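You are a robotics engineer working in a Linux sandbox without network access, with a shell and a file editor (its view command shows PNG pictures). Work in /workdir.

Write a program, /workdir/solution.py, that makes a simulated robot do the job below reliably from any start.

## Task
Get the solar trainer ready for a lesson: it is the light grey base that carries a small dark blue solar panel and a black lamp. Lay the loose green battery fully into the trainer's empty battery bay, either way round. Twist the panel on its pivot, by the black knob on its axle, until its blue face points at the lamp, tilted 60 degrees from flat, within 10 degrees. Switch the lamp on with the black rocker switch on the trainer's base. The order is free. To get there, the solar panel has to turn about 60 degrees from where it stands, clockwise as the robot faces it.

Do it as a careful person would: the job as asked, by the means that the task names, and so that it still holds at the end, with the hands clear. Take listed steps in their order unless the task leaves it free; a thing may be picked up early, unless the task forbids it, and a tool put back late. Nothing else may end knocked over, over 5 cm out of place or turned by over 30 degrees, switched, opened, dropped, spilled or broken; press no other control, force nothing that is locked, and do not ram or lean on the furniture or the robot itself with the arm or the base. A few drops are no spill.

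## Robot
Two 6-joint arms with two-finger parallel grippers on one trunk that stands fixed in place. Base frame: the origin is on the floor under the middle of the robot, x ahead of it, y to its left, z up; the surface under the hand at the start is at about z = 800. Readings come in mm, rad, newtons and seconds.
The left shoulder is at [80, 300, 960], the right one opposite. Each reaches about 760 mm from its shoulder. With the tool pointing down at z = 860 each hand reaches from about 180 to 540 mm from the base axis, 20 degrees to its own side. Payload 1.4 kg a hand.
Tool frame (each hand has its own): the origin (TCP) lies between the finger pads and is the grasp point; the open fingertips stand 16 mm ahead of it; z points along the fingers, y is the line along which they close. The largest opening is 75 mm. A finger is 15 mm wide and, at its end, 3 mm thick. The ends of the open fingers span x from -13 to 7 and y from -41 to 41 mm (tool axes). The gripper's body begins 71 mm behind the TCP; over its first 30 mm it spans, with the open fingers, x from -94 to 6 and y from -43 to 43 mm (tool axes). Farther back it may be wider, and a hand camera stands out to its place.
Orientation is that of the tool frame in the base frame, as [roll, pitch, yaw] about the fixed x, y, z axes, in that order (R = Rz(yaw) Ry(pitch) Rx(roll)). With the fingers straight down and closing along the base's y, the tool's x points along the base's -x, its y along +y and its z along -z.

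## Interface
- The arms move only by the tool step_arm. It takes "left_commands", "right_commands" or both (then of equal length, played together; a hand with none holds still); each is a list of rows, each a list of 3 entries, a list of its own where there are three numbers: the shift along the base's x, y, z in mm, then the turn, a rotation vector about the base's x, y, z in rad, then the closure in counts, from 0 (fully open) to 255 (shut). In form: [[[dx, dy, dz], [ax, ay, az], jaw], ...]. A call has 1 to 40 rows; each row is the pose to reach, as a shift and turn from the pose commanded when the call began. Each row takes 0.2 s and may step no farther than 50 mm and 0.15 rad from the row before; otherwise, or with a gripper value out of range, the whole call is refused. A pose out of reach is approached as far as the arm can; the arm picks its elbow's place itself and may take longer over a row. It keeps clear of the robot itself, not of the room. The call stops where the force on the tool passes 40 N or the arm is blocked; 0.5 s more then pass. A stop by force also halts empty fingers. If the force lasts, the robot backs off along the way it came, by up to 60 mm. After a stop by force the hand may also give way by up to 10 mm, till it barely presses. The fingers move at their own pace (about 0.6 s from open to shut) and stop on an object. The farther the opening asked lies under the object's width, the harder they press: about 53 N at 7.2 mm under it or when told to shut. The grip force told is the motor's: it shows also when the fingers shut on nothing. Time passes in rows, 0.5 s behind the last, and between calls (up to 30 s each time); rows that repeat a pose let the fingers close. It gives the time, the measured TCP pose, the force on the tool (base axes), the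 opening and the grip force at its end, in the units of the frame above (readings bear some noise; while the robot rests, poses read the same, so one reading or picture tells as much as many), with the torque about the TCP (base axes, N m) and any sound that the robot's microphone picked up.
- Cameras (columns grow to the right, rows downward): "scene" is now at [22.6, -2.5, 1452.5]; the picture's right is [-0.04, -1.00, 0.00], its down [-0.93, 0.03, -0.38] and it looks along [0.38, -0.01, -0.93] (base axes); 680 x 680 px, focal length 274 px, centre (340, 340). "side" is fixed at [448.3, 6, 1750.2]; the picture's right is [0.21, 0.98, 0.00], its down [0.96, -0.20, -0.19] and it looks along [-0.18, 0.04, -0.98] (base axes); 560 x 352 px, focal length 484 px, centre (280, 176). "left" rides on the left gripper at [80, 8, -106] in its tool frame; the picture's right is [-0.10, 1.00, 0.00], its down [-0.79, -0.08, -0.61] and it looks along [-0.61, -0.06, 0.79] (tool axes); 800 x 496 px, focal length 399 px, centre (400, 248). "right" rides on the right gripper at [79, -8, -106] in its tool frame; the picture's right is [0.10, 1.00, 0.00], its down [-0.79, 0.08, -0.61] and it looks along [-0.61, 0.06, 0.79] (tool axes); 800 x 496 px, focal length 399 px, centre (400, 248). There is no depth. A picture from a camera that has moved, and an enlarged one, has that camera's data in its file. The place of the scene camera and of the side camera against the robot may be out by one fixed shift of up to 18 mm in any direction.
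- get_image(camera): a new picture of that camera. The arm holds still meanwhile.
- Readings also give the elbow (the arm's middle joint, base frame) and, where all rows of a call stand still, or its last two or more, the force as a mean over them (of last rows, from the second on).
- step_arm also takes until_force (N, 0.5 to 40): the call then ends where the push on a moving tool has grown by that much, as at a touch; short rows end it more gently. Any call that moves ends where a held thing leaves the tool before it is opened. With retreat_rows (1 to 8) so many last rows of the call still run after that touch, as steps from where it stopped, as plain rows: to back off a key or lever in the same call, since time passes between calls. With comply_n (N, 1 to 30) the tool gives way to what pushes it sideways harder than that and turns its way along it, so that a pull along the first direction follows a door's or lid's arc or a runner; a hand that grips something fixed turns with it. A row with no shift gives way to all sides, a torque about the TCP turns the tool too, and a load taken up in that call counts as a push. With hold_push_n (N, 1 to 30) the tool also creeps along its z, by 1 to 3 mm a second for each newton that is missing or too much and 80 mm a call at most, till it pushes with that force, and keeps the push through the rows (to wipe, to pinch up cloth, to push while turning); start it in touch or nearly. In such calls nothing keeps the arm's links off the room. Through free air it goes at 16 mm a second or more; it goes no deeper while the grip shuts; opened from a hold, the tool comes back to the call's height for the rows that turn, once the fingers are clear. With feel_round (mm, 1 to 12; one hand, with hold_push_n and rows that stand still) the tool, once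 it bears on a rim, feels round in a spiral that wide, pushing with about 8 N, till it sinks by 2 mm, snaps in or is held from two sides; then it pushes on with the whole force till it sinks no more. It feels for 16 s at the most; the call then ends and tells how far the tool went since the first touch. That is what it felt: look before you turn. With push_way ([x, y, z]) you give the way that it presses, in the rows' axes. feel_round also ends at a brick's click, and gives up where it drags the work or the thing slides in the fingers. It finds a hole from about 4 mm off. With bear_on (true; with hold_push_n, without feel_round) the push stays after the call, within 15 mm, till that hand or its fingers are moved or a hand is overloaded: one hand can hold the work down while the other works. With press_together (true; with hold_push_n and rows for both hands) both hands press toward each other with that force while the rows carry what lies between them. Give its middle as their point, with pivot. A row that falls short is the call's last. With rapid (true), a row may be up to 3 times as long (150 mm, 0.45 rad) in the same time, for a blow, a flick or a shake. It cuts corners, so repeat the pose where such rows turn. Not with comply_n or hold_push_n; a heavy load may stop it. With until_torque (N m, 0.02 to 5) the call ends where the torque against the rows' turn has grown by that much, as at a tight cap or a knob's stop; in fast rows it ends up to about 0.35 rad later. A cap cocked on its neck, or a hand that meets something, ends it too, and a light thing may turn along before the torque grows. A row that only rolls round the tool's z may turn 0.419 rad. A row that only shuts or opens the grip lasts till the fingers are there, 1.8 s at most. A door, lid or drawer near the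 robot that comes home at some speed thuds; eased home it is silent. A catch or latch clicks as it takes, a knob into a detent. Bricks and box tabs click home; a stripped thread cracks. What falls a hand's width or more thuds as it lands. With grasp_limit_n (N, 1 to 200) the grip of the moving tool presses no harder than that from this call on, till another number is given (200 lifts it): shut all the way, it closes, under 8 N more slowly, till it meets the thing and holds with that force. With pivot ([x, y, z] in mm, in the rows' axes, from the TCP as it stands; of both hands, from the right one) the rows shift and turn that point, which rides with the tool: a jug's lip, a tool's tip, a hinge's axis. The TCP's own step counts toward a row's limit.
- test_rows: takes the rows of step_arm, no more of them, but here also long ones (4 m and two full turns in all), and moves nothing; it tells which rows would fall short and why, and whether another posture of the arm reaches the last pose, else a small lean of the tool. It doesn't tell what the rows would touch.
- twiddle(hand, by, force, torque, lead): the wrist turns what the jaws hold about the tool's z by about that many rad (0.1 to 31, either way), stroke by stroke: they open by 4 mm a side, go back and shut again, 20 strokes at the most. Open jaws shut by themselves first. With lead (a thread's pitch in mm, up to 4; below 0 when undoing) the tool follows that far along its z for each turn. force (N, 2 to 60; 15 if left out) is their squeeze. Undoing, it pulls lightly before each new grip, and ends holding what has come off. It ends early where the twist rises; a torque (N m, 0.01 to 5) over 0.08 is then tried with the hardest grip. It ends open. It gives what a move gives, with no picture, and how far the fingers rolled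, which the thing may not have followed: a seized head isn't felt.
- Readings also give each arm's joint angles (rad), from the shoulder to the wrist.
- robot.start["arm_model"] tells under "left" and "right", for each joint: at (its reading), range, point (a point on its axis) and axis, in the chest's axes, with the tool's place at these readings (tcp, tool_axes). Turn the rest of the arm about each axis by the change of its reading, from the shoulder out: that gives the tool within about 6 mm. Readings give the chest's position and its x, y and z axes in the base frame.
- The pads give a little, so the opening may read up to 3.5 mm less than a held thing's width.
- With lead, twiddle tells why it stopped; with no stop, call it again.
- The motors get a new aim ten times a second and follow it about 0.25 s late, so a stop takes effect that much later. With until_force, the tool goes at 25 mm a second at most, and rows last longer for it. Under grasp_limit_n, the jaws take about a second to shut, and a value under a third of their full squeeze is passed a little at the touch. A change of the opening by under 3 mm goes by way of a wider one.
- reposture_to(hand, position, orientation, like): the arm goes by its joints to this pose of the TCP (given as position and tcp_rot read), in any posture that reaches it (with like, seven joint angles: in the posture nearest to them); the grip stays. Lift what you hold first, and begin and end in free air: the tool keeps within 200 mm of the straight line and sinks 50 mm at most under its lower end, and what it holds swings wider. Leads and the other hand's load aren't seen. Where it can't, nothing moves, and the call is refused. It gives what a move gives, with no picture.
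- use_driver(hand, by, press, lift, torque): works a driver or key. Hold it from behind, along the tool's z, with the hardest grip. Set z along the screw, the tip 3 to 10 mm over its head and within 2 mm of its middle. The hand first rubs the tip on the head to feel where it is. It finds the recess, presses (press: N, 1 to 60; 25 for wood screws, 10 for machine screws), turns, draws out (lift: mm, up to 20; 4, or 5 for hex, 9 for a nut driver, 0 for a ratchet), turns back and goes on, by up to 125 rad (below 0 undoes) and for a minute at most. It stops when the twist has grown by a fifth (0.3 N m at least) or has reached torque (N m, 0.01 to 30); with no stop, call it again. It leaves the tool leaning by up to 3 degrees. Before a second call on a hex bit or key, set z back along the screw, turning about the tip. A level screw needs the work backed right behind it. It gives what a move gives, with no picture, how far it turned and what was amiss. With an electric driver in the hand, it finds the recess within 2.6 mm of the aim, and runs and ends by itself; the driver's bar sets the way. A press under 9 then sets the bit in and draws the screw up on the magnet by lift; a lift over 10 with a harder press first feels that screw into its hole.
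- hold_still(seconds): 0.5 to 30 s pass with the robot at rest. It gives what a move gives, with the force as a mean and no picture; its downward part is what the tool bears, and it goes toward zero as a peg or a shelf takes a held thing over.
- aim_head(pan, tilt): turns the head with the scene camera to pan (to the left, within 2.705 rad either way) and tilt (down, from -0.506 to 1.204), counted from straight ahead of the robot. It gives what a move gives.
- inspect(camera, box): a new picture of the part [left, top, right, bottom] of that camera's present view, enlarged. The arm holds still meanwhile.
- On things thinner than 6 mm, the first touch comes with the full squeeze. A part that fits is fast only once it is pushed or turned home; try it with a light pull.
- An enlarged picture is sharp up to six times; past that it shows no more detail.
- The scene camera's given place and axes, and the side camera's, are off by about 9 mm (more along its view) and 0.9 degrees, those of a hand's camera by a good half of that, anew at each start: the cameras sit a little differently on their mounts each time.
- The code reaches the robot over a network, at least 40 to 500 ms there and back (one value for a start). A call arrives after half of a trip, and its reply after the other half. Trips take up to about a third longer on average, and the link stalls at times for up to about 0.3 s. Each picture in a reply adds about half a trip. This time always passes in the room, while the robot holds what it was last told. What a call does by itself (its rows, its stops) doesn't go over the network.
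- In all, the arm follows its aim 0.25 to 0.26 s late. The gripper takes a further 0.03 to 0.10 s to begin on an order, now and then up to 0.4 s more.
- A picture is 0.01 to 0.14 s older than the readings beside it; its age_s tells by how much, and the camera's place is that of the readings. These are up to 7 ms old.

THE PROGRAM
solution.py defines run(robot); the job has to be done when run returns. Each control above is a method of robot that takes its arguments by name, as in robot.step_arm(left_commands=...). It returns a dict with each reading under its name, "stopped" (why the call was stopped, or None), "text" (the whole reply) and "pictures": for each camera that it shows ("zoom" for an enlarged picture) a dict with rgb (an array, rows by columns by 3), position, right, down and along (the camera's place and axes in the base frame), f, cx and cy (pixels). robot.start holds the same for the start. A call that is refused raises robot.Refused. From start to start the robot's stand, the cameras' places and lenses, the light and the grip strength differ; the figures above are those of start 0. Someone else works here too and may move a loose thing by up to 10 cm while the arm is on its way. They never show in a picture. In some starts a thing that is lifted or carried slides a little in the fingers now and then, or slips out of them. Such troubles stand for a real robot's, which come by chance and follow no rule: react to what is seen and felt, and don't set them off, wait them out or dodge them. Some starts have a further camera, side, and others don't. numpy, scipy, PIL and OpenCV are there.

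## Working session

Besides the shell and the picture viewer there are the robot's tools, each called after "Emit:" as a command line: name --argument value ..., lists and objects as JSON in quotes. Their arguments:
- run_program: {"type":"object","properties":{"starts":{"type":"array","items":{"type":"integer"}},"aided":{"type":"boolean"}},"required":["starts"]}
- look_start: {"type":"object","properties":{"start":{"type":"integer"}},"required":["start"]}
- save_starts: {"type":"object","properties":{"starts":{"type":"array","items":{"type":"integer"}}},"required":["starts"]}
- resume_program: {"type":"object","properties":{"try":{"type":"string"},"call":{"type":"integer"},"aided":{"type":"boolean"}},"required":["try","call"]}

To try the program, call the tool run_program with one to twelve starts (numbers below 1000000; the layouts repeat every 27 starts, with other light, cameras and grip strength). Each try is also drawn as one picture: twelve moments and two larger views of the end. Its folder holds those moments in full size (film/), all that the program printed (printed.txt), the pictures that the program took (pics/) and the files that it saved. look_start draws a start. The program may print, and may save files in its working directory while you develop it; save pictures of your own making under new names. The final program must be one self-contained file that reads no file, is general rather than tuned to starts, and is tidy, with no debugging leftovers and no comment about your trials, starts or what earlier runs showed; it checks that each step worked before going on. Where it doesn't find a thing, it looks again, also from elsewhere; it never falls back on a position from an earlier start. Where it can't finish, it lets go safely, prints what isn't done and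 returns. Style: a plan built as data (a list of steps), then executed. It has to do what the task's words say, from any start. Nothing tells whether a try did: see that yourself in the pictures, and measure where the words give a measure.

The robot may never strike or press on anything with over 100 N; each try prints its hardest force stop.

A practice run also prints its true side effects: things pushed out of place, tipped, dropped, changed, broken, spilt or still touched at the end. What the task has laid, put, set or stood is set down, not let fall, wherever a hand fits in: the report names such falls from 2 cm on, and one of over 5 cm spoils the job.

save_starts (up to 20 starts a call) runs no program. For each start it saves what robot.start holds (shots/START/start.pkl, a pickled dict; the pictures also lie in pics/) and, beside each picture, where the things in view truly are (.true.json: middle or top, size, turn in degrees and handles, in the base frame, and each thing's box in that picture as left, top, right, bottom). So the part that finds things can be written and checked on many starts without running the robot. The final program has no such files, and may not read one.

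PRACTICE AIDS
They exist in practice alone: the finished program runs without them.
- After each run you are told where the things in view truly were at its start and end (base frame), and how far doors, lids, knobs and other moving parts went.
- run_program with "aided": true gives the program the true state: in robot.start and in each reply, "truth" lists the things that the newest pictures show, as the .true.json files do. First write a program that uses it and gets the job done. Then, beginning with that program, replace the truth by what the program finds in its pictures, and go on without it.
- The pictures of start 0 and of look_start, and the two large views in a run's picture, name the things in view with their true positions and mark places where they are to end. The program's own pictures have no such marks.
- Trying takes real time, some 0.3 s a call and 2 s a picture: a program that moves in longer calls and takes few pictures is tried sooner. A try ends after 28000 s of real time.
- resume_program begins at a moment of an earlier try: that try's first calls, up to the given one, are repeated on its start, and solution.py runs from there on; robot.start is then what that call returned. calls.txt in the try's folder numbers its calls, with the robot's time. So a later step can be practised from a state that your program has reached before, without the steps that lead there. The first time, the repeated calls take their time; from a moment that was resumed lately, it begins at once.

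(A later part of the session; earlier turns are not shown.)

```bash
cd /workdir && cat > summ.py <<'E'
import pickle,json,glob,os,sys
for s in sorted(int(x) for x in os.listdir('shots')):
    d=pickle.load(open(f'shots/{s}/start.pkl','rb'))
    T={}
    for f in glob.glob(f'shots/{s}/pics/*.true.json'):
        for t in json.load(open(f))['things']:
            T.setdefault(t['name'],t)
    print('==',s,list(d['pictures']),d['left_position'],d['right_position'],d['head pan, tilt'],d['chest position'], 'f',d['pictures']['scene']['f'],d['pictures']['left']['f'])
    for n,t in T.items():
        if 'solar' in n or 'cell' in n:
            print('   ',n,{k:v for k,v in t.items() if k not in('name','box','moves','foot_top_z')})
    print('    others:',[(n,t.get('centre')) for n,t in T.items() if not('solar' in n or 'cell' in n)])
E
python3 summ.py | head -150
```

```text
== 0 ['scene', 'right', 'left', 'side'] [398.3, 299.6, 886.2] [308.2, -301.3, 884.9] [-0.037, 1.185] [0.1, 0.1, 960.0] f 273.6 399.0
    green cell {'centre': [335.0, -130.0, 807.0], 'size': [14.0, 14.0, 50.0], 'yaw': -90.0, 'tilt': 90}
    solar trainer right cell bay {'top': [415.0, 87.0, 830.0], 'size': [18.0, 54.0], 'yaw': 90.0}
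    solar panel {'centre': [445.0, 190.0, 882.0], 'handles': [[504.0, 190.0, 882.0]], 'axis': [1.0, 0.0, 0.0], 'pivot': [435.0, 190.0, 882.0], 'now': 0.0, 'shut_open': [0.0, 80.0]}
    solar trainer lamp switch {'centre': [489.0, 20.0, 835.0], 'handles': [[498.0, 20.0, 839.0]], 'axis': [0.0, 1.0, 0.0], 'pivot': [489.0, 20.0, 834.0], 'now': -7.0, 'shut_open': [-7.0, 7.0]}
    solar trainer {'centre': [450.0, 130.0, 896.0], 'size': [300.0, 160.0, 192.0], 'yaw': 90.0, 'tilt': 0}
    red cell {'centre': [415.0, 53.0, 837.0], 'size': [14.0, 14.0, 50.0], 'yaw': -90.0, 'tilt': 90}
    purple cell {'centre': [767.0, 124.0, 837.0], 'size': [14.0, 14.0, 50.0], 'yaw': -90.0, 'tilt': 90}
    others: [('distance sensor', [428.0, 358.0, 811.0]), ('servo', [431.0, 426.0, 825.0]), ('rover kit tray', [440.0, 470.0, 815.0]), ('robot wheel', [492.0, 454.0, 816.0]), ('motor driver module', [418.0, 490.0, 809.0]), ('small motor', [504.0, 514.0, 812.0]), ('lab balance side door', [630.0, -229.0, 992.0]), ('stepper motor', [690.0, -130.0, 828.0])]
== 1 ['scene', 'right', 'left', 'side'] [397.2, 302.7, 885.5] [306.5, -300.0, 884.5] [0.143, 0.812] [0.0, -0.2, 960.0] f 308.4 399.0
    green cell {'centre': [385.0, -80.0, 807.0], 'size': [14.0, 14.0, 50.0], 'yaw': -90.0, 'tilt': 90}
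    solar trainer right cell bay {'top': [465.0, 137.0, 830.0], 'size': [18.0, 54.0], 'yaw': 90.0}
    solar panel {'centre': [495.0, 240.0, 882.0], 'handles': [[554.0, 240.0, 882.0]], 'axis': [1.0, 0.0, 0.0], 'pivot': [485.0, 240.0, 882.0], 'now': 0.0, 'shut_open': [0.0, 80.0]}
    solar trainer lamp switch {'centre': [539.0, 70.0, 835.0], 'handles': [[548.0, 70.0, 839.0]], 'axis': [0.0, 1.0, 0.0], 'pivot': [539.0, 70.0, 834.0], 'now': -7.0, 'shut_open': [-7.0, 7.0]}
    solar trainer {'centre': [500.0, 180.0, 896.0], 'size': [300.0, 160.0, 192.0], 'yaw': 90.0, 'tilt': 0}
    red cell {'centre': [465.0, 103.0, 837.0], 'size': [14.0, 14.0, 50.0], 'yaw': -90.0, 'tilt': 90}
    purple cell {'centre': [817.0, 174.0, 837.0], 'size': [14.0, 14.0, 50.0], 'yaw': -90.0, 'tilt': 90}
    others: [('distance sensor', [478.0, 408.0, 811.0]), ('servo', [481.0, 476.0, 825.0]), ('rover kit tray', [490.0, 520.0, 815.0]), ('motor driver module', [468.0, 540.0, 809.0]), ('robot wheel', [542.0, 504.0, 816.0]), ('small motor', [554.0, 564.0, 812.0]), ('lab balance side door', [680.0, -179.0, 992.0])]
== 2 ['scene', 'right', 'left', 'side'] [398.1, 299.5, 885.9] [306.5, -302.8, 884.8] [0.173, 1.103] [0.0, 0.1, 960.1] f 327.6 399.0
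    green cell {'centre': [385.0, -130.0, 807.0], 'size': [14.0, 14.0, 50.0], 'yaw': -90.0, 'tilt': 90}
    solar trainer right cell bay {'top': [465.0, 87.0, 830.0], 'size': [18.0, 54.0], 'yaw': 90.0}
    solar panel {'centre': [495.0, 190.0, 882.0], 'handles': [[554.0, 190.0, 882.0]], 'axis': [1.0, 0.0, 0.0], 'pivot': [485.0, 190.0, 882.0], 'now': 0.0, 'shut_open': [0.0, 80.0]}
    solar trainer lamp switch {'centre': [539.0, 20.0, 835.0], 'handles': [[548.0, 20.0, 839.0]], 'axis': [0.0, 1.0, 0.0], 'pivot': [539.0, 20.0, 834.0], 'now': -7.0, 'shut_open': [-7.0, 7.0]}
    solar trainer {'centre': [500.0, 130.0, 896.0], 'size': [300.0, 160.0, 192.0], 'yaw': 90.0, 'tilt': 0}
    red cell {'centre': [465.0, 53.0, 837.0], 'size': [14.0, 14.0, 50.0], 'yaw': -90.0, 'tilt': 90}
    others: [('distance sensor', [478.0, 358.0, 811.0]), ('servo', [481.0, 426.0, 825.0]), ('rover kit tray', [490.0, 470.0, 815.0]), ('motor driver module', [468.0, 490.0, 809.0]), ('robot wheel', [542.0, 454.0, 816.0]), ('small motor', [554.0, 514.0, 812.0]), ('balance pan', [679.0, -330.0, 893.0]), ('lab balance side door', [680.0, -229.0, 992.0])]
== 3 ['scene', 'right', 'left', 'side'] [398.8, 299.2, 885.6] [307.2, -297.9, 884.8] [0.281, 1.159] [-0.0, 0.0, 959.9] f 339.5 399.0
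    green cell {'centre': [335.0, -130.0, 807.0], 'size': [14.0, 14.0, 50.0], 'yaw': -90.0, 'tilt': 90}
    solar trainer right cell bay {'top': [415.0, 87.0, 830.0], 'size': [18.0, 54.0], 'yaw': 90.0}
    solar panel {'centre': [445.0, 190.0, 882.0], 'handles': [[504.0, 190.0, 882.0]], 'axis': [1.0, 0.0, 0.0], 'pivot': [435.0, 190.0, 882.0], 'now': 0.0, 'shut_open': [0.0, 80.0]}
    solar trainer lamp switch {'centre': [489.0, 20.0, 835.0], 'handles': [[498.0, 20.0, 839.0]], 'axis': [0.0, 1.0, 0.0], 'pivot': [489.0, 20.0, 834.0], 'now': -7.0, 'shut_open': [-7.0, 7.0]}
    solar trainer {'centre': [450.0, 130.0, 896.0], 'size': [300.0, 160.0, 192.0], 'yaw': 90.0, 'tilt': 0}
    red cell {'centre': [415.0, 53.0, 837.0], 'size': [14.0, 14.0, 50.0], 'yaw': -90.0, 'tilt': 90}
    purple cell {'centre': [767.0, 124.0, 837.0], 'size': [14.0, 14.0, 50.0], 'yaw': -90.0, 'tilt': 90}
    others: [('distance sensor', [428.0, 358.0, 811.0]), ('servo', [431.0, 426.0, 825.0]), ('rover kit tray', [440.0, 470.0, 815.0]), ('robot wheel', [492.0, 454.0, 816.0]), ('motor driver module', [418.0, 490.0, 809.0]), ('small motor', [504.0, 514.0, 812.0]), ('lab balance side door', [630.0, -229.0, 992.0]), ('stepper motor', [690.0, -130.0, 828.0])]
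== 4 ['scene', 'right', 'left', 'side'] [398.7, 300.3, 886.2] [308.3, -297.8, 884.7] [0.389, 1.082] [-0.1, -0.1, 960.2] f 319.5 399.0
    green cell {'centre': [385.0, -80.0, 807.0], 'size': [14.0, 14.0, 50.0], 'yaw': -90.0, 'tilt': 90}
    solar trainer right cell bay {'top': [465.0, 137.0, 830.0], 'size': [18.0, 54.0], 'yaw': 90.0}
    solar panel {'centre': [495.0, 240.0, 882.0], 'handles': [[554.0, 240.0, 882.0]], 'axis': [1.0, 0.0, 0.0], 'pivot': [485.0, 240.0, 882.0], 'now': 0.0, 'shut_open': [0.0, 80.0]}
    solar trainer lamp switch {'centre': [539.0, 70.0, 835.0], 'handles': [[548.0, 70.0, 839.0]], 'axis': [0.0, 1.0, 0.0], 'pivot': [539.0, 70.0, 834.0], 'now': -7.0, 'shut_open': [-7.0, 7.0]}
    solar trainer {'centre': [500.0, 180.0, 896.0], 'size': [300.0, 160.0, 192.0], 'yaw': 90.0, 'tilt': 0}
    red cell {'centre': [465.0, 103.0, 837.0], 'size': [14.0, 14.0, 50.0], 'yaw': -90.0, 'tilt': 90}
    purple cell {'centre': [817.0, 174.0, 837.0], 'size': [14.0, 14.0, 50.0], 'yaw': -90.0, 'tilt': 90}
    others: [('distance sensor', [478.0, 408.0, 811.0]), ('servo', [481.0, 476.0, 825.0]), ('rover kit tray', [490.0, 520.0, 815.0]), ('motor driver module', [468.0, 540.0, 809.0]), ('robot wheel', [542.0, 504.0, 816.0]), ('small motor', [554.0, 564.0, 812.0]), ('balance pan', [679.0, -280.0, 893.0]), ('lab balance side door', [680.0, -179.0, 992.0])]
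== 5 ['scene', 'right', 'left', 'side'] [393.4, 300.0, 889.6] [305.8, -301.6, 884.1] [0.246, 0.932] [0.0, -0.1, 960.0] f 254.9 399.0
    green cell {'centre': [385.0, -130.0, 807.0], 'size': [14.0, 14.0, 50.0], 'yaw': -90.0, 'tilt': 90}
    solar trainer right cell bay {'top': [465.0, 87.0, 830.0], 'size': [18.0, 54.0], 'yaw': 90.0}
    solar panel {'centre': [495.0, 190.0, 882.0], 'handles': [[554.0, 190.0, 882.0]], 'axis': [1.0, 0.0, 0.0], 'pivot': [485.0, 190.0, 882.0], 'now': 0.0, 'shut_open': [0.0, 80.0]}
    solar trainer lamp switch {'centre': [539.0, 20.0, 835.0], 'handles': [[548.0, 20.0, 839.0]], 'axis': [0.0, 1.0, 0.0], 'pivot': [539.0, 20.0, 834.0], 'now': -7.0, 'shut_open': [-7.0, 7.0]}
    solar trainer {'centre': [500.0, 130.0, 896.0], 'size': [300.0, 160.0, 192.0], 'yaw': 90.0, 'tilt': 0}
    red cell {'centre': [465.0, 53.0, 837.0], 'size': [14.0, 14.0, 50.0], 'yaw': -90.0, 'tilt': 90}
    others: [('distance sensor', [478.0, 358.0, 811.0]), ('servo', [481.0, 426.0, 825.0]), ('rover kit tray', [490.0, 470.0, 815.0]), ('motor driver module', [468.0, 490.0, 809.0]), ('robot wheel', [542.0, 454.0, 816.0]), ('small motor', [554.0, 514.0, 812.0]), ('balance pan', [679.0, -330.0, 893.0]), ('lab balance side door', [680.0, -229.0, 992.0])]
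== 6 ['scene', 'right', 'left', 'side'] [396.6, 302.8, 885.3] [307.5, -301.5, 884.9] [-0.094, 1.066] [0.1, 0.1, 960.0] f 279.5 399.0
    green cell {'centre': [335.0, -130.0, 807.0], 'size': [14.0, 14.0, 50.0], 'yaw': -90.0, 'tilt': 90}
    solar trainer right cell bay {'top': [415.0, 87.0, 830.0], 'size': [18.0, 54.0], 'yaw': 90.0}
    solar panel {'centre': [445.0, 190.0, 882.0], 'handles': [[504.0, 190.0, 882.0]], 'axis': [1.0, 0.0, 0.0], 'pivot': [435.0, 190.0, 882.0], 'now': 0.0, 'shut_open': [0.0, 80.0]}
    solar trainer lamp switch {'centre': [489.0, 20.0, 835.0], 'handles': [[498.0, 20.0, 839.0]], 'axis': [0.0, 1.0, 0.0], 'pivot': [489.0, 20.0, 834.0], 'now': -7.0, 'shut_open': [-7.0, 7.0]}
    solar trainer {'centre': [450.0, 130.0, 896.0], 'size': [300.0, 160.0, 192.0], 'yaw': 90.0, 'tilt': 0}
    red cell {'centre': [415.0, 53.0, 837.0], 'size': [14.0, 14.0, 50.0], 'yaw': -90.0, 'tilt': 90}
    purple cell {'centre': [767.0, 124.0, 837.0], 'size': [14.0, 14.0, 50.0], 'yaw': -90.0, 'tilt': 90}
    others: [('distance sensor', [428.0, 358.0, 811.0]), ('servo', [431.0, 426.0, 825.0]), ('rover kit tray', [440.0, 470.0, 815.0]), ('robot wheel', [492.0, 454.0, 816.0]), ('motor driver module', [418.0, 490.0, 809.0]), ('small motor', [504.0, 514.0, 812.0]), ('balance pan', [628.0, -330.0, 893.0]), ('lab balance side door', [630.0, -229.0, 992.0])]
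== 7 ['scene', 'right', 'left', 'side'] [397.4, 300.8, 884.7] [305.0, -300.1, 884.4] [0.082, 1.035] [-0.1, 0.1, 959.9] f 350.3 399.0
    green cell {'centre': [385.0, -80.0, 807.0], 'size': [14.0, 14.0, 50.0], 'yaw': -90.0, 'tilt': 90}
    solar trainer right cell bay {'top': [465.0, 137.0, 830.0], 'size': [18.0, 54.0], 'yaw': 90.0}
    solar panel {'centre': [495.0, 240.0, 882.0], 'handles': [[554.0, 240.0, 882.0]], 'axis': [1.0, 0.0, 0.0], 'pivot': [485.0, 240.0, 882.0], 'now': 0.0, 'shut_open': [0.0, 80.0]}
    solar trainer lamp switch {'centre': [539.0, 70.0, 835.0], 'handles': [[548.0, 70.0, 839.0]], 'axis': [0.0, 1.0, 0.0], 'pivot': [539.0, 70.0, 834.0], 'now': -7.0, 'shut_open': [-7.0, 7.0]}
    solar trainer {'centre': [500.0, 180.0, 896.0], 'size': [300.0, 160.0, 192.0], 'yaw': 90.0, 'tilt': 0}
    red cell {'centre': [465.0, 103.0, 837.0], 'size': [14.0, 14.0, 50.0], 'yaw': -90.0, 'tilt': 90}
    purple cell {'centre': [817.0, 174.0, 837.0], 'size': [14.0, 14.0, 50.0], 'yaw': -90.0, 'tilt': 90}
    others: [('distance sensor', [478.0, 408.0, 811.0]), ('servo', [481.0, 476.0, 825.0]), ('rover kit tray', [490.0, 520.0, 815.0]), ('motor driver module', [468.0, 540.0, 809.0]), ('robot wheel', [542.0, 504.0, 816.0]), ('small motor', [554.0, 564.0, 812.0]), ('lab balance side door', [680.0, -179.0, 992.0])]
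== 8 ['scene', 'right', 'left', 'side'] [397.3, 298.3, 885.2] [306.1, -297.6, 884.4] [0.192, 1.086] [0.1, 0.1, 959.9] f 265.6 399.0
    green cell {'centre': [385.0, -130.0, 807.0], 'size': [14.0, 14.0, 50.0], 'yaw': -90.0, 'tilt': 90}
    solar trainer right cell bay {'top': [465.0, 87.0, 830.0], 'size': [18.0, 54.0], 'yaw': 90.0}
    solar panel {'centre': [495.0, 190.0, 882.0], 'handles': [[554.0, 190.0, 882.0]], 'axis': [1.0, 0.0, 0.0], 'pivot': [485.0, 190.0, 882.0], 'now': 0.0, 'shut_open': [0.0, 80.0]}
    solar trainer lamp switch {'centre': [539.0, 20.0, 835.0], 'handles': [[548.0, 20.0, 839.0]], 'axis': [0.0, 1.0, 0.0], 'pivot': [539.0, 20.0, 834.0], 'now': -7.0, 'shut_open': [-7.0, 7.0]}
    solar trainer {'centre': [500.0, 130.0, 896.0], 'size': [300.0, 160.0, 192.0], 'yaw': 90.0, 'tilt': 0}
    red cell {'centre': [465.0, 53.0, 837.0], 'size': [14.0, 14.0, 50.0], 'yaw': -90.0, 'tilt': 90}
    others: [('distance sensor', [478.0, 358.0, 811.0]), ('servo', [481.0, 426.0, 825.0]), ('rover kit tray', [490.0, 470.0, 815.0]), ('motor driver module', [468.0, 490.0, 809.0]), ('robot wheel', [542.0, 454.0, 816.0]), ('small motor', [554.0, 514.0, 812.0]), ('lab balance side door', [680.0, -229.0, 992.0])]
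== 9 ['scene', 'right', 'left', 'side'] [398.4, 298.6, 885.6] [306.5, -297.4, 884.6] [0.133, 1.121] [-0.1, 0.1, 959.9] f 304.7 399.0
    green cell {'centre': [335.0, -130.0, 807.0], 'size': [14.0, 14.0, 50.0], 'yaw': -90.0, 'tilt': 90}
    solar trainer right cell bay {'top': [415.0, 87.0, 830.0], 'size': [18.0, 54.0], 'yaw': 90.0}
    solar panel {'centre': [445.0, 190.0, 882.0], 'handles': [[504.0, 190.0, 882.0]], 'axis': [1.0, 0.0, 0.0], 'pivot': [435.0, 190.0, 882.0], 'now': 0.0, 'shut_open': [0.0, 80.0]}
    solar trainer lamp switch {'centre': [489.0, 20.0, 835.0], 'handles': [[498.0, 20.0, 839.0]], 'axis': [0.0, 1.0, 0.0], 'pivot': [489.0, 20.0, 834.0], 'now': -7.0, 'shut_open': [-7.0, 7.0]}
    solar trainer {'centre': [450.0, 130.0, 896.0], 'size': [300.0, 160.0, 192.0], 'yaw': 90.0, 'tilt': 0}
    red cell {'centre': [415.0, 53.0, 837.0], 'size': [14.0, 14.0, 50.0], 'yaw': -90.0, 'tilt': 90}
    purple cell {'centre': [767.0, 124.0, 837.0], 'size': [14.0, 14.0, 50.0], 'yaw': -90.0, 'tilt': 90}
    others: [('distance sensor', [428.0, 358.0, 811.0]), ('servo', [431.0, 426.0, 825.0]), ('rover kit tray', [440.0, 470.0, 815.0]), ('robot wheel', [492.0, 454.0, 816.0]), ('motor driver module', [418.0, 490.0, 809.0]), ('small motor', [504.0, 514.0, 812.0]), ('balance pan', [628.0, -330.0, 893.0]), ('lab balance side door', [630.0, -229.0, 992.0])]
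== 10 ['scene', 'right', 'left', 'side'] [398.2, 300.9, 885.4] [306.3, -300.4, 884.5] [-0.066, 1.087] [-0.1, 0.0, 960.0] f 254.2 399.0
    green cell {'centre': [385.0, -80.0, 807.0], 'size': [14.0, 14.0, 50.0], 'yaw': -90.0, 'tilt': 90}
    solar trainer right cell bay {'top': [465.0, 137.0, 830.0], 'size': [18.0, 54.0], 'yaw': 90.0}
    solar panel {'centre': [495.0, 240.0, 882.0], 'handles': [[554.0, 240.0, 882.0]], 'axis': [1.0, 0.0, 0.0], 'pivot': [485.0, 240.0, 882.0], 'now': 0.0, 'shut_open': [0.0, 80.0]}
    solar trainer lamp switch {'centre': [539.0, 70.0, 835.0], 'handles': [[548.0, 70.0, 839.0]], 'axis': [0.0, 1.0, 0.0], 'pivot': [539.0, 70.0, 834.0], 'now': -7.0, 'shut_open': [-7.0, 7.0]}
    solar trainer {'centre': [500.0, 180.0, 896.0], 'size': [300.0, 160.0, 192.0], 'yaw': 90.0, 'tilt': 0}
    red cell {'centre': [465.0, 103.0, 837.0], 'size': [14.0, 14.0, 50.0], 'yaw': -90.0, 'tilt': 90}
    purple cell {'centre': [817.0, 174.0, 837.0], 'size': [14.0, 14.0, 50.0], 'yaw': -90.0, 'tilt': 90}
    others: [('distance sensor', [478.0, 408.0, 811.0]), ('servo', [481.0, 476.0, 825.0]), ('rover kit tray', [490.0, 520.0, 815.0]), ('motor driver module', [468.0, 540.0, 809.0]), ('robot wheel', [542.0, 504.0, 816.0]), ('small motor', [554.0, 564.0, 812.0]), ('lab balance side door', [680.0, -179.0, 992.0])]
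== 11 ['scene', 'right', 'left', 'side'] [393.4, 301.2, 888.8] [306.6, -300.1, 884.3] [0.34, 0.97] [0.2, -0.0, 960.1] f 299.1 399.0
    green cell {'centre': [385.0, -130.0, 807.0], 'size': [14.0, 14.0, 50.0], 'yaw': -90.0, 'tilt': 90}
    solar trainer right cell bay {'top': [465.0, 87.0, 830.0], 'size': [18.0, 54.0], 'yaw': 90.0}
    solar panel {'centre': [495.0, 190.0, 882.0], 'handles': [[554.0, 190.0, 882.0]], 'axis': [1.0, 0.0, 0.0], 'pivot': [485.0, 190.0, 882.0], 'now': 0.0, 'shut_open': [0.0, 80.0]}
    solar trainer lamp switch {'centre': [539.0, 20.0, 835.0], 'handles': [[548.0, 20.0, 839.0]], 'axis': [0.0, 1.0, 0.0], 'pivot': [539.0, 20.0, 834.0], 'now': -7.0, 'shut_open': [-7.0, 7.0]}
    solar trainer {'centre': [500.0, 130.0, 896.0], 'size': [300.0, 160.0, 192.0], 'yaw': 90.0, 'tilt': 0}
    red cell {'centre': [465.0, 53.0, 837.0], 'size': [14.0, 14.0, 50.0], 'yaw': -90.0, 'tilt': 90}
    others: [('distance sensor', [478.0, 358.0, 811.0]), ('servo', [481.0, 426.0, 825.0]), ('rover kit tray', [490.0, 470.0, 815.0]), ('motor driver module', [468.0, 490.0, 809.0]), ('robot wheel', [542.0, 454.0, 816.0]), ('small motor', [554.0, 514.0, 812.0]), ('balance pan', [679.0, -330.0, 893.0]), ('lab balance side door', [680.0, -229.0, 992.0])]
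== 12 ['scene', 'right', 'left', 'side'] [397.7, 300.8, 884.4] [308.3, -300.2, 884.3] [0.11, 0.892] [0.1, 0.1, 960.0] f 277.1 399.0
    green cell {'centre': [335.0, -130.0, 807.0], 'size': [14.0, 14.0, 50.0], 'yaw': -90.0, 'tilt': 90}
    solar trainer right cell bay {'top': [415.0, 87.0, 830.0], 'size': [18.0, 54.0], 'yaw': 90.0}
    solar panel {'centre': [445.0, 190.0, 882.0], 'handles': [[504.0, 190.0, 882.0]], 'axis': [1.0, 0.0, 0.0], 'pivot': [435.0, 190.0, 882.0], 'now': 0.0, 'shut_open': [0.0, 80.0]}
    solar trainer lamp switch {'centre': [489.0, 20.0, 835.0], 'handles': [[498.0, 20.0, 839.0]], 'axis': [0.0, 1.0, 0.0], 'pivot': [489.0, 20.0, 834.0], 'now': -7.0, 'shut_open': [-7.0, 7.0]}
    solar trainer {'centre': [450.0, 130.0, 896.0], 'size': [300.0, 160.0, 192.0], 'yaw': 90.0, 'tilt': 0}
    red cell {'centre': [415.0, 53.0, 837.0], 'size': [14.0, 14.0, 50.0], 'yaw': -90.0, 'tilt': 90}
    purple cell {'centre': [767.0, 124.0, 837.0], 'size': [14.0, 14.0, 50.0], 'yaw': -90.0, 'tilt': 90}
    others: [('distance sensor', [428.0, 358.0, 811.0]), ('servo', [431.0, 426.0, 825.0]), ('rover kit tray', [440.0, 470.0, 815.0]), ('robot wheel', [492.0, 454.0, 816.0]), ('motor driver module', [418.0, 490.0, 809.0]), ('small motor', [504.0, 514.0, 812.0]), ('balance pan', [628.0, -330.0, 893.0]), ('lab balance side door', [630.0, -229.0, 992.0])]
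== 13 ['scene', 'right', 'left', 'side'] [398.5, 303.2, 885.7] [306.7, -302.5, 884.5] [0.335, 1.018] [-0.0, -0.0, 960.1] f 288.5 399.0
    green cell {'centre': [385.0, -80.0, 807.0], 'size': [14.0, 14.0, 50.0], 'yaw': -90.0, 'tilt': 90}
    solar trainer right cell bay {'top': [465.0, 137.0, 830.0], 'size': [18.0, 54.0], 'yaw': 90.0}
    solar panel {'centre': [495.0, 240.0, 882.0], 'handles': [[554.0, 240.0, 882.0]], 'axis': [1.0, 0.0, 0.0], 'pivot': [485.0, 240.0, 882.0], 'now': 0.0, 'shut_open': [0.0, 80.0]}
    solar trainer lamp switch {'centre': [539.0, 70.0, 835.0], 'handles': [[548.0, 70.0, 839.0]], 'axis': [0.0, 1.0, 0.0], 'pivot': [539.0, 70.0, 834.0], 'now': -7.0, 'shut_open': [-7.0, 7.0]}
    solar trainer {'centre': [500.0, 180.0, 896.0], 'size': [300.0, 160.0, 192.0], 'yaw': 90.0, 'tilt': 0}
    red cell {'centre': [465.0, 103.0, 837.0], 'size': [14.0, 14.0, 50.0], 'yaw': -90.0, 'tilt': 90}
    purple cell {'centre': [817.0, 174.0, 837.0], 'size': [14.0, 14.0, 50.0], 'yaw': -90.0, 'tilt': 90}
    others: [('distance sensor', [478.0, 408.0, 811.0]), ('servo', [481.0, 476.0, 825.0]), ('rover kit tray', [490.0, 520.0, 815.0]), ('motor driver module', [468.0, 540.0, 809.0]), ('robot wheel', [542.0, 504.0, 816.0]), ('small motor', [554.0, 564.0, 812.0]), ('balance pan', [679.0, -280.0, 893.0]), ('lab balance side door', [680.0, -179.0, 992.0])]
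== 14 ['scene', 'right', 'left', 'side'] [397.4, 302.6, 885.1] [306.6, -299.8, 884.2] [0.218, 1.08] [0.0, -0.1, 959.9] f 343.5 399.0
    green cell {'centre': [385.0, -130.0, 807.0], 'size': [14.0, 14.0, 50.0], 'yaw': -90.0, 'tilt': 90}
    solar trainer right cell bay {'top': [465.0, 87.0, 830.0], 'size': [18.0, 54.0], 'yaw': 90.0}
    solar panel {'centre': [495.0, 190.0, 882.0], 'handles': [[554.0, 190.0, 882.0]], 'axis': [1.0, 0.0, 0.0], 'pivot': [485.0, 190.0, 882.0], 'now': 0.0, 'shut_open': [0.0, 80.0]}
    solar trainer lamp switch {'centre': [539.0, 20.0, 835.0], 'handles': [[548.0, 20.0, 839.0]], 'axis': [0.0, 1.0, 0.0], 'pivot': [539.0, 20.0, 834.0], 'now': -7.0, 'shut_open': [-7.0, 7.0]}
    solar trainer {'centre': [500.0, 130.0, 896.0], 'size': [300.0, 160.0, 192.0], 'yaw': 90.0, 'tilt': 0}
    red cell {'centre': [465.0, 53.0, 837.0], 'size': [14.0, 14.0, 50.0], 'yaw': -90.0, 'tilt': 90}
    others: [('distance sensor', [478.0, 358.0, 811.0]), ('servo', [481.0, 426.0, 825.0]), ('rover kit tray', [490.0, 470.0, 815.0]), ('motor driver module', [468.0, 490.0, 809.0]), ('robot wheel', [542.0, 454.0, 816.0]), ('small motor', [554.0, 514.0, 812.0]), ('lab balance side door', [680.0, -229.0, 992.0])]
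== 15 ['scene', 'right', 'left', 'side'] [398.0, 302.3, 885.7] [308.0, -299.3, 884.3] [0.342, 0.869] [-0.0, -0.0, 960.0] f 268.9 399.0
    green cell {'centre': [385.0, -80.0, 807.0], 'size': [14.0, 14.0, 50.0], 'yaw': -90.0, 'tilt': 90}
    solar trainer right cell bay {'top': [465.0, 137.0, 830.0], 'size': [18.0, 54.0], 'yaw': 90.0}
    solar panel {'centre': [495.0, 240.0, 882.0], 'handles': [[554.0, 240.0, 882.0]], 'axis': [1.0, 0.0, 0.0], 'pivot': [485.0, 240.0, 882.0], 'now': 0.0, 'shut_open': [0.0, 80.0]}
    solar trainer lamp switch {'centre': [539.0, 70.0, 835.0], 'handles': [[548.0, 70.0, 839.0]], 'axis': [0.0, 1.0, 0.0], 'pivot': [539.0, 70.0, 834.0], 'now': -7.0, 'shut_open': [-7.0, 7.0]}
    solar trainer {'centre': [500.0, 180.0, 896.0], 'size': [300.0, 160.0, 192.0], 'yaw': 90.0, 'tilt': 0}
    red cell {'centre': [465.0, 103.0, 837.0], 'size': [14.0, 14.0, 50.0], 'yaw': -90.0, 'tilt': 90}
    purple cell {'centre': [817.0, 174.0, 837.0], 'size': [14.0, 14.0, 50.0], 'yaw': -90.0, 'tilt': 90}
    others: [('distance sensor', [478.0, 408.0, 811.0]), ('servo', [481.0, 476.0, 825.0]), ('rover kit tray', [490.0, 520.0, 815.0]), ('motor driver module', [468.0, 540.0, 809.0]), ('robot wheel', [542.0, 504.0, 816.0]), ('small motor', [554.0, 564.0, 812.0]), ('lab balance side door', [680.0, -179.0, 992.0])]
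== 16 ['scene', 'right', 'left', 'side'] [397.3, 300.4, 885.5] [306.2, -297.6, 884.4] [0.197, 0.819] [-0.0, 0.2, 960.0] f 263.6 399.0
    green cell {'centre': [385.0, -130.0, 807.0], 'size': [14.0, 14.0, 50.0], 'yaw': -90.0, 'tilt': 90}
    solar trainer right cell bay {'top': [465.0, 87.0, 830.0], 'size': [18.0, 54.0], 'yaw': 90.0}
    solar panel {'centre': [495.0, 190.0, 882.0], 'handles': [[554.0, 190.0, 882.0]], 'axis': [1.0, 0.0, 0.0], 'pivot': [485.0, 190.0, 882.0], 'now': 0.0, 'shut_open': [0.0, 80.0]}
    solar trainer lamp switch {'centre': [539.0, 20.0, 835.0], 'handles': [[548.0, 20.0, 839.0]], 'axis': [0.0, 1.0, 0.0], 'pivot': [539.0, 20.0, 834.0], 'now': -7.0, 'shut_open': [-7.0, 7.0]}
    solar trainer {'centre': [500.0, 130.0, 896.0], 'size': [300.0, 160.0, 192.0], 'yaw': 90.0, 'tilt': 0}
    red cell {'centre': [465.0, 53.0, 837.0], 'size': [14.0, 14.0, 50.0], 'yaw': -90.0, 'tilt': 90}
    others: [('distance sensor', [478.0, 358.0, 811.0]), ('servo', [481.0, 426.0, 825.0]), ('rover kit tray', [490.0, 470.0, 815.0]), ('motor driver module', [468.0, 490.0, 809.0]), ('robot wheel', [542.0, 454.0, 816.0]), ('small motor', [554.0, 514.0, 812.0]), ('balance pan', [679.0, -330.0, 893.0]), ('lab balance side door', [680.0, -229.0, 992.0])]
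== 17 ['scene', 'right', 'left', 'side'] [399.6, 298.6, 885.6] [306.6, -302.1, 884.5] [0.234, 1.077] [0.0, 0.0, 960.1] f 296.6 399.0
    green cell {'centre': [385.0, -80.0, 807.0], 'size': [14.0, 14.0, 50.0], 'yaw': -90.0, 'tilt': 90}
    solar trainer right cell bay {'top': [465.0, 137.0, 830.0], 'size': [18.0, 54.0], 'yaw': 90.0}Traceback (most recent call last):
  File "/workdir/summ.py", line 11, in <module>
    print('   ',n,{k:v for k,v in t.items() if k not in('name','box','moves','foot_top_z')})
    ~~~~~^^^^^^^^^^^^^^^^^^^^^^^^^^^^^^^^^^^^^^^^^^^^^^^^^^^^^^^^^^^^^^^^^^^^^^^^^^^^^^^^^^^
BrokenPipeError: [Errno 32] Broken pipe
```

```bash
cd /workdir && cat > summ.py <<'E'
import pickle,json,glob,os,sys
for s in sorted(int(x) for x in os.listdir('shots')):
    d=pickle.load(open(f'shots/{s}/start.pkl','rb'))
    T={}
    for f in glob.glob(f'shots/{s}/pics/*.true.json'):
        for t in json.load(open(f))['things']:
            T.setdefault(t['name'],t)
    g=T['green cell'];tr=T['solar trainer']
    print(s,len(d['pictures']),'cell',g['centre'],g['yaw'],'tr',tr['centre'][:2],tr['yaw'],'pan',T['solar panel']['now'],'sw',T['solar trainer lamp switch']['now'],[k for k in T if 'bay' in k],d['head pan, tilt'],d['pictures']['scene']['f'])
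E
python3 summ.py | tail -23
```

```text
17 4 cell [385.0, -80.0, 807.0] -90.0 tr [500.0, 180.0] 90.0 pan 0.0 sw -7.0 ['solar trainer right cell bay'] [0.234, 1.077] 296.6
18 4 cell [385.0, -130.0, 807.0] -90.0 tr [500.0, 130.0] 90.0 pan 0.0 sw -7.0 ['solar trainer right cell bay'] [0.168, 0.869] 345.2
19 4 cell [385.0, -80.0, 807.0] -90.0 tr [500.0, 180.0] 90.0 pan 0.0 sw -7.0 ['solar trainer right cell bay'] [0.415, 0.867] 306.8
20 4 cell [385.0, -130.0, 807.0] -90.0 tr [500.0, 130.0] 90.0 pan 0.0 sw -7.0 ['solar trainer right cell bay'] [0.222, 1.107] 322.2
21 4 cell [385.0, -130.0, 807.0] -90.0 tr [500.0, 130.0] 90.0 pan 0.0 sw -7.0 ['solar trainer right cell bay'] [-0.038, 0.977] 310.0
22 4 cell [385.0, -130.0, 807.0] -90.0 tr [500.0, 130.0] 90.0 pan 0.0 sw -7.0 ['solar trainer right cell bay'] [0.272, 0.853] 273.3
23 4 cell [385.0, -130.0, 807.0] -90.0 tr [500.0, 130.0] 90.0 pan 0.0 sw -7.0 ['solar trainer right cell bay'] [0.253, 0.956] 326.8
24 4 cell [385.0, -130.0, 807.0] -90.0 tr [500.0, 130.0] 90.0 pan 0.0 sw -7.0 ['solar trainer right cell bay'] [0.185, 1.107] 301.4
25 4 cell [385.0, -130.0, 807.0] -90.0 tr [500.0, 130.0] 90.0 pan 0.0 sw -7.0 ['solar trainer right cell bay'] [-0.162, 0.815] 257.1
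26 4 cell [385.0, -130.0, 807.0] -90.0 tr [500.0, 130.0] 90.0 pan 0.0 sw -7.0 ['solar trainer right cell bay'] [-0.122, 1.012] 278.2
27 4 cell [335.0, -130.0, 807.0] -90.0 tr [450.0, 130.0] 90.0 pan 0.0 sw -7.0 ['solar trainer right cell bay'] [-0.061, 0.937] 321.0
28 4 cell [385.0, -80.0, 807.0] -90.0 tr [500.0, 180.0] 90.0 pan 0.0 sw -7.0 ['solar trainer right cell bay'] [0.08, 1.014] 314.4
29 4 cell [385.0, -130.0, 807.0] -90.0 tr [500.0, 130.0] 90.0 pan 0.0 sw -7.0 ['solar trainer right cell bay'] [0.054, 0.833] 319.6
30 4 cell [335.0, -130.0, 807.0] -90.0 tr [450.0, 130.0] 90.0 pan 0.0 sw -7.0 ['solar trainer right cell bay'] [0.11, 1.155] 297.2
31 4 cell [385.0, -80.0, 807.0] -90.0 tr [500.0, 180.0] 90.0 pan 0.0 sw -7.0 ['solar trainer right cell bay'] [0.054, 1.04] 263.3
32 4 cell [385.0, -130.0, 807.0] -90.0 tr [500.0, 130.0] 90.0 pan 0.0 sw -7.0 ['solar trainer right cell bay'] [0.272, 0.853] 348.7
33 4 cell [335.0, -130.0, 807.0] -90.0 tr [450.0, 130.0] 90.0 pan 0.0 sw -7.0 ['solar trainer right cell bay'] [0.302, 0.904] 302.9
34 4 cell [385.0, -80.0, 807.0] -90.0 tr [500.0, 180.0] 90.0 pan 0.0 sw -7.0 ['solar trainer right cell bay'] [0.367, 0.906] 345.7
35 4 cell [385.0, -130.0, 807.0] -90.0 tr [500.0, 130.0] 90.0 pan 0.0 sw -7.0 ['solar trainer right cell bay'] [0.133, 0.895] 263.8
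36 4 cell [335.0, -130.0, 807.0] -90.0 tr [450.0, 130.0] 90.0 pan 0.0 sw -7.0 ['solar trainer right cell bay'] [0.145, 0.986] 293.2
37 4 cell [385.0, -80.0, 807.0] -90.0 tr [500.0, 180.0] 90.0 pan 0.0 sw -7.0 ['solar trainer right cell bay'] [-0.038, 1.005] 283.4
38 4 cell [385.0, -130.0, 807.0] -90.0 tr [500.0, 130.0] 90.0 pan 0.0 sw -7.0 ['solar trainer right cell bay'] [0.208, 1.063] 350.6
39 4 cell [335.0, -130.0, 807.0] -90.0 tr [450.0, 130.0] 90.0 pan 0.0 sw -7.0 ['solar trainer right cell bay'] [0.229, 0.859] 263.7
```

```bash
cd /workdir && python3 -c "
import cv2,numpy as np
ims=[cv2.imread(f'shots/{s}/pics/000_scene.png') for s in (1,2,3,7)]
cv2.imwrite('pics/m.png',np.vstack([np.hstack(ims[:2]),np.hstack(ims[2:])]))
"
```

```text
(no output)
```

View /workdir/pics/m.png

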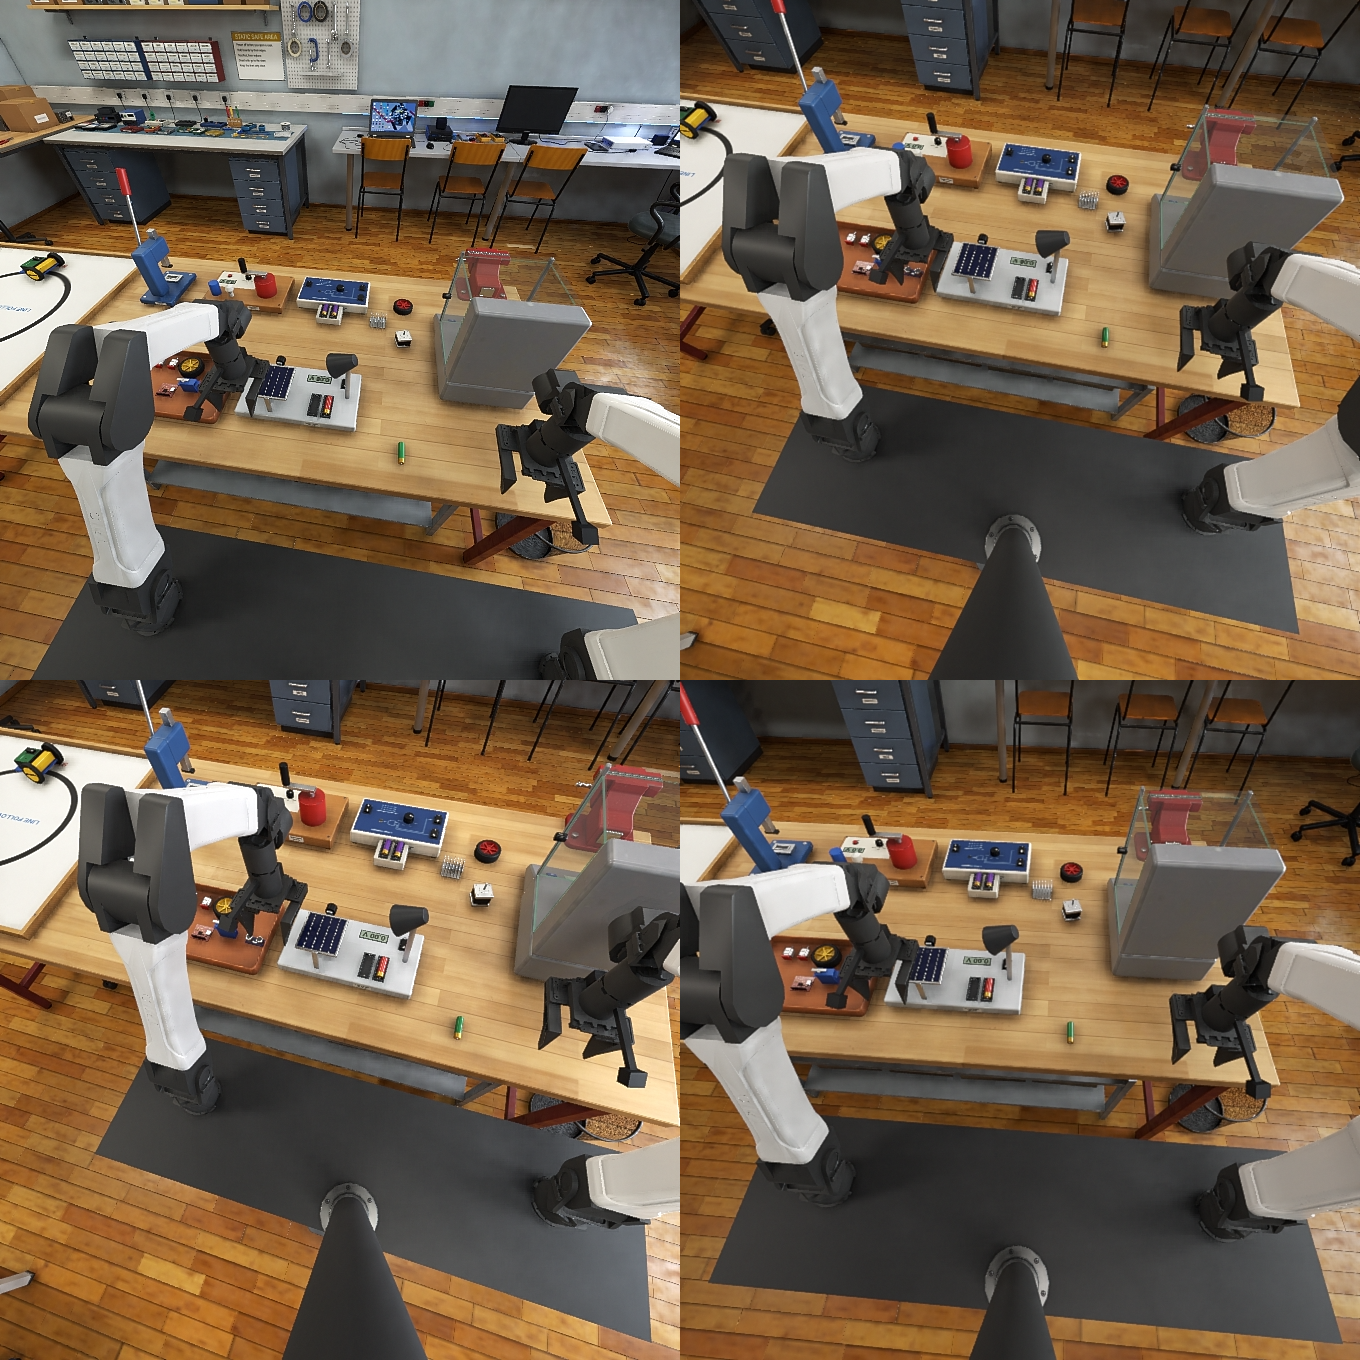

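```bash
cd /workdir && cat > solution.py <<'E'
import numpy as np, pickle
def proj(p,X):
    d=np.array(X,float)-p['position']
    return np.array([p['cx']+p['f']*d@p['right']/(d@p['along']),p['cy']+p['f']*d@p['down']/(d@p['along'])])
def run(robot):
    T={t['name']:t for t in robot.start['truth']} if isinstance(robot.start['truth'],list) else robot.start['truth']
    print(type(robot.start['truth']), str(robot.start['truth'])[:300])
    print([m for m in dir(robot) if not m.startswith('_')])
    r=robot.step_arm(left_commands=[[[0,10*i,30*i],[0,0,0],0] for i in range(1,6)])
    print(r['text']); print(r.keys(), r['pictures'].keys())
    c=np.array(T['solar trainer']['centre'])
    for cam in ('scene','side'):
        p=robot.start['pictures'][cam]
        u=proj(p,c+[0,0,-30]); h=75 if cam=='scene' else 100
        r=robot.inspect(camera=cam,box=[int(u[0]-h),int(u[1]-h*.7),int(u[0]+h),int(min(u[1]+h*.7,p['rgb'].shape[0]))])
        print(r['text']); z=r['pictures']['zoom']; print({k:(v if k!='rgb' else v.shape) for k,v in z.items()})
        for nm,off in (('solar panel',[20,0,0]),('solar trainer lamp switch',[0,0,0]),('red cell',[0,15,0])):
            u=proj(p,np.array(T[nm]['centre'])+off); h=35
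            r=robot.inspect(camera=cam,box=[int(u[0]-h),int(u[1]-h),int(u[0]+h),int(u[1]+h)])
            z=r['pictures']['zoom']; print(z['rgb'].shape,z['f'],r.get('time'))
E
```

```text
(no output)
```

Emit:
run_program --starts '[0]' --aided true

```text
start 0: the program ran to its end; ended at 4 s after 9 calls; force stops 0; side effects: none; picture: runs/003_start0/film.png
truly, at the start (base frame, mm): green cell middle [335.0, -130.0, 807.0], turned -90.0 degrees; solar trainer right cell bay top [415.0, 87.0, 830.0], turned 90.0 degrees; solar panel middle [445.0, 190.0, 882.0], turned to 0.0 degrees (shut 0.0, open 80.0); solar trainer lamp switch middle [489.0, 20.0, 835.0], turned to -7.0 degrees (shut -7.0, open 7.0); distance sensor middle [428.0, 358.0, 811.0], turned 89.0 degrees; servo middle [431.0, 426.0, 825.0], turned 92.0 degrees; rover kit tray middle [440.0, 470.0, 815.0], turned 90.0 degrees; solar trainer middle [450.0, 130.0, 896.0], turned 90.0 degrees; robot wheel middle [492.0, 454.0, 816.0], turned 89.0 degrees; motor driver module middle [418.0, 490.0, 809.0], turned 91.0 degrees; small motor middle [504.0, 514.0, 812.0], turned 90.0 degrees; red cell middle [415.0, 53.0, 837.0], turned -90.0 degrees; small motor middle [503.0, 553.0, 812.0], turned 90.0 degrees; lab balance side door middle [630.0, -229.0, 992.0], slid to 0.0 (shut 0.0, open 108.0); purple cell middle [767.0, 124.0, 837.0], turned -90.0 degrees; stepper motor middle [690.0, -130.0, 828.0], turned 105.0 degrees
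truly, at the end (base frame, mm): green cell middle [335.0, -130.0, 807.0], turned -90.0 degrees; solar trainer right cell bay top [415.0, 87.0, 830.0], turned 90.0 degrees; solar panel middle [445.0, 190.0, 882.0], turned to 0.0 degrees (shut 0.0, open 80.0); solar trainer lamp switch middle [489.0, 20.0, 835.0], turned to -7.0 degrees (shut -7.0, open 7.0); distance sensor middle [428.0, 358.0, 811.0], turned 89.0 degrees; servo middle [431.0, 426.0, 825.0], turned 92.0 degrees; robot wheel middle [492.0, 454.0, 816.0], turned 89.0 degrees; rover kit tray middle [440.0, 470.0, 815.0], turned 90.0 degrees; motor driver module middle [418.0, 490.0, 809.0], turned 91.0 degrees; small motor middle [504.0, 514.0, 812.0], turned 90.0 degrees; solar trainer middle [450.0, 130.0, 896.0], turned 90.0 degrees; small motor middle [503.0, 553.0, 812.0], turned 90.0 degrees; red cell middle [415.0, 53.0, 837.0], turned -90.0 degrees; lab balance side door middle [630.0, -229.0, 992.0], slid to 0.0 (shut 0.0, open 108.0); stepper motor middle [690.0, -130.0, 828.0], turned 105.0 degrees; dynamo crank middle [830.0, 391.0, 927.0], turned to 0.0 degrees (shut 0.0, open 360.0)
truly, parts that move: solar panel turns from 0 (shut) to 80 (open) degrees: 0 at the start, 0 to 0 on the way, 0 at the end; solar trainer lamp switch turns from -7 (shut) to 7 (open) degrees: -7 at the start, -7 to -7 on the way, -7 at the end; lab balance side door slides from 0 (shut) to 108 (open) mm: 0 at the start, 0 to 0 on the way, 0 at the end; dynamo crank turns from 0 (shut) to 360 (open) degrees: 0 at the start, 0 to 0 on the way, 0 at the end
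 [335.0, -130.0, 807.0], 'size': [14.0, 14.0, 50.0], 'yaw': -90.0, 'tilt': 90, 'foot_top_z': [798.0, 816.0]}, {'name': 'solar trainer right cell bay', 'top': [415.0, 87.0, 830.0], 'size': [18.0, 54.0], 'yaw': 90.0}, {'name': 'solar panel', 'centre': [445.0, 190.0, 88
['Refused', 'start']
time: 1.7
left_position: [397.5, 341.3, 1012.3]
left_tcp_rot: [3.133, 0.019, 3.133]
left_ft_force: [-5.7, -0.6, -2.3]
left_ft_torque: [0.01, -0.06, 0.05]
left_width: 75.0
left_gripper_force: 0.0
left_joint angles: [-0.105, 0.44, 0.0, 1.154, 1.529, 1.578, -0.112]
left_elbow: [190.6, 314.6, 1197.8]
left hand out of reach, approached as far as the arm can: row 5 (row 5: joint 4 at its end (1 is at the shoulder); short by 27.0 mm and 0.0 rad)
right_position: [308.2, -301.4, 884.9]
right_tcp_rot: [3.142, 0.012, -3.141]
right_ft_force: [0.0, 0.4, 0.8]
right_ft_torque: [-0.01, 0.01, 0.02]
right_width: 74.9
right_gripper_force: 0.0
right_joint angles: [-0.003, 0.136, 0.0, 2.065, 0.929, 1.571, -0.005]
right_elbow: [117.5, -301.4, 1222.7]
left joints allow a turn about the tool's z of: [1.92, -2.269]
chest position: [0.1, 0.1, 960.0]
chest axes: [[1.0, 0.0, 0.0], [0.0, 1.0, 0.0], [0.0, 0.0, 1.0]]
head pan, tilt: [-0.037, 1.185]
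dict_keys(['stopped', 'text', 'time', 'left_position', 'left_tcp_rot', 'left_ft_force', 'left_ft_torque', 'left_width', 'left_gripper_force', 'left_joint angles', 'left_elbow', 'left hand out of reach, approached as far as the arm can', 'right_position', 'right_tcp_rot', 'right_ft_force', 'right_ft_torque', 'right_width', 'right_gripper_force', 'right_joint angles', 'right_elbow', "left joints allow a turn about the tool's z of", 'chest position', 'chest axes', 'head pan, tilt', 'truth', 'pictures']) dict_keys([])
4.53 times; it has an f, cx and cy of its own
{'position': array([  22.6,   -2.5, 1452.5]), 'right': array([-0.0359, -0.9994,  0.    ]), 'down': array([-0.9258,  0.0332, -0.3766]), 'along': array([ 0.3764, -0.0135, -0.9264]), 'f': 1240.4, 'cx': 602.9, 'cy': 641.5, 'age_s': 0.104, 'rgb': (680, 680, 3)}
(680, 680, 3) 2658.0 None
(680, 680, 3) 2658.0 None
(680, 680, 3) 2658.0 None
2.51 times; it has an f, cx and cy of its own
{'position': array([ 448.3,    6. , 1750.2]), 'right': array([0.2078, 0.9782, 0.    ]), 'down': array([ 0.9611, -0.2042, -0.1862]), 'along': array([-0.1822,  0.0387, -0.9825]), 'f': 1215.8, 'cx': 111.5, 'cy': -20.1, 'age_s': 0.117, 'rgb': (352, 560, 3)}
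(352, 560, 3) 2431.6 None
(352, 560, 3) 2431.6 None
(352, 560, 3) 2431.6 None
```

```bash
cd /workdir && ls -R runs/003_start0 | head -60; cat runs/003_start0/calls.txt
```

```text
runs/003_start0:
calls.txt
film
film.png
pics
printed.txt
solution.py

runs/003_start0/film:
00_0s.png
01_0s.png
02_0s.png
03_0s.png
04_0s.png
05_0s.png
06_4s.png
07_4s.png
08_4s.png
09_4s.png
10_4s.png
11_4s.png

runs/003_start0/pics:
000_left.json
000_left.png
000_right.json
000_right.png
000_scene.json
000_scene.png
000_side.json
000_side.png
002_zoom.json
002_zoom.png
003_zoom.json
003_zoom.png
004_zoom.json
004_zoom.png
005_zoom.json
005_zoom.png
006_zoom.json
006_zoom.png
007_zoom.json
007_zoom.png
008_zoom.json
008_zoom.png
009_zoom.json
009_zoom.png
1 1.7 s step_arm
2 1.8 s inspect
3 2.1 s inspect
4 2.3 s inspect
5 2.6 s inspect
6 2.8 s inspect
7 3.2 s inspect
8 3.5 s inspect
9 3.7 s inspect
```

```bash
cd /workdir && python3 -c "
import cv2,numpy as np
ims=[cv2.imread(f'runs/003_start0/pics/00{s}_zoom.png') for s in (2,3,4,5)]
cv2.imwrite('pics/m.png',np.vstack([np.hstack(ims[:2]),np.hstack(ims[2:])]))
ims=[cv2.imread(f'runs/003_start0/pics/00{s}_zoom.png') for s in (6,7,8,9)]
cv2.imwrite('pics/m2.png',np.vstack([np.hstack(ims[:2]),np.hstack(ims[2:])]))
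"
```

```text
(no output)
```

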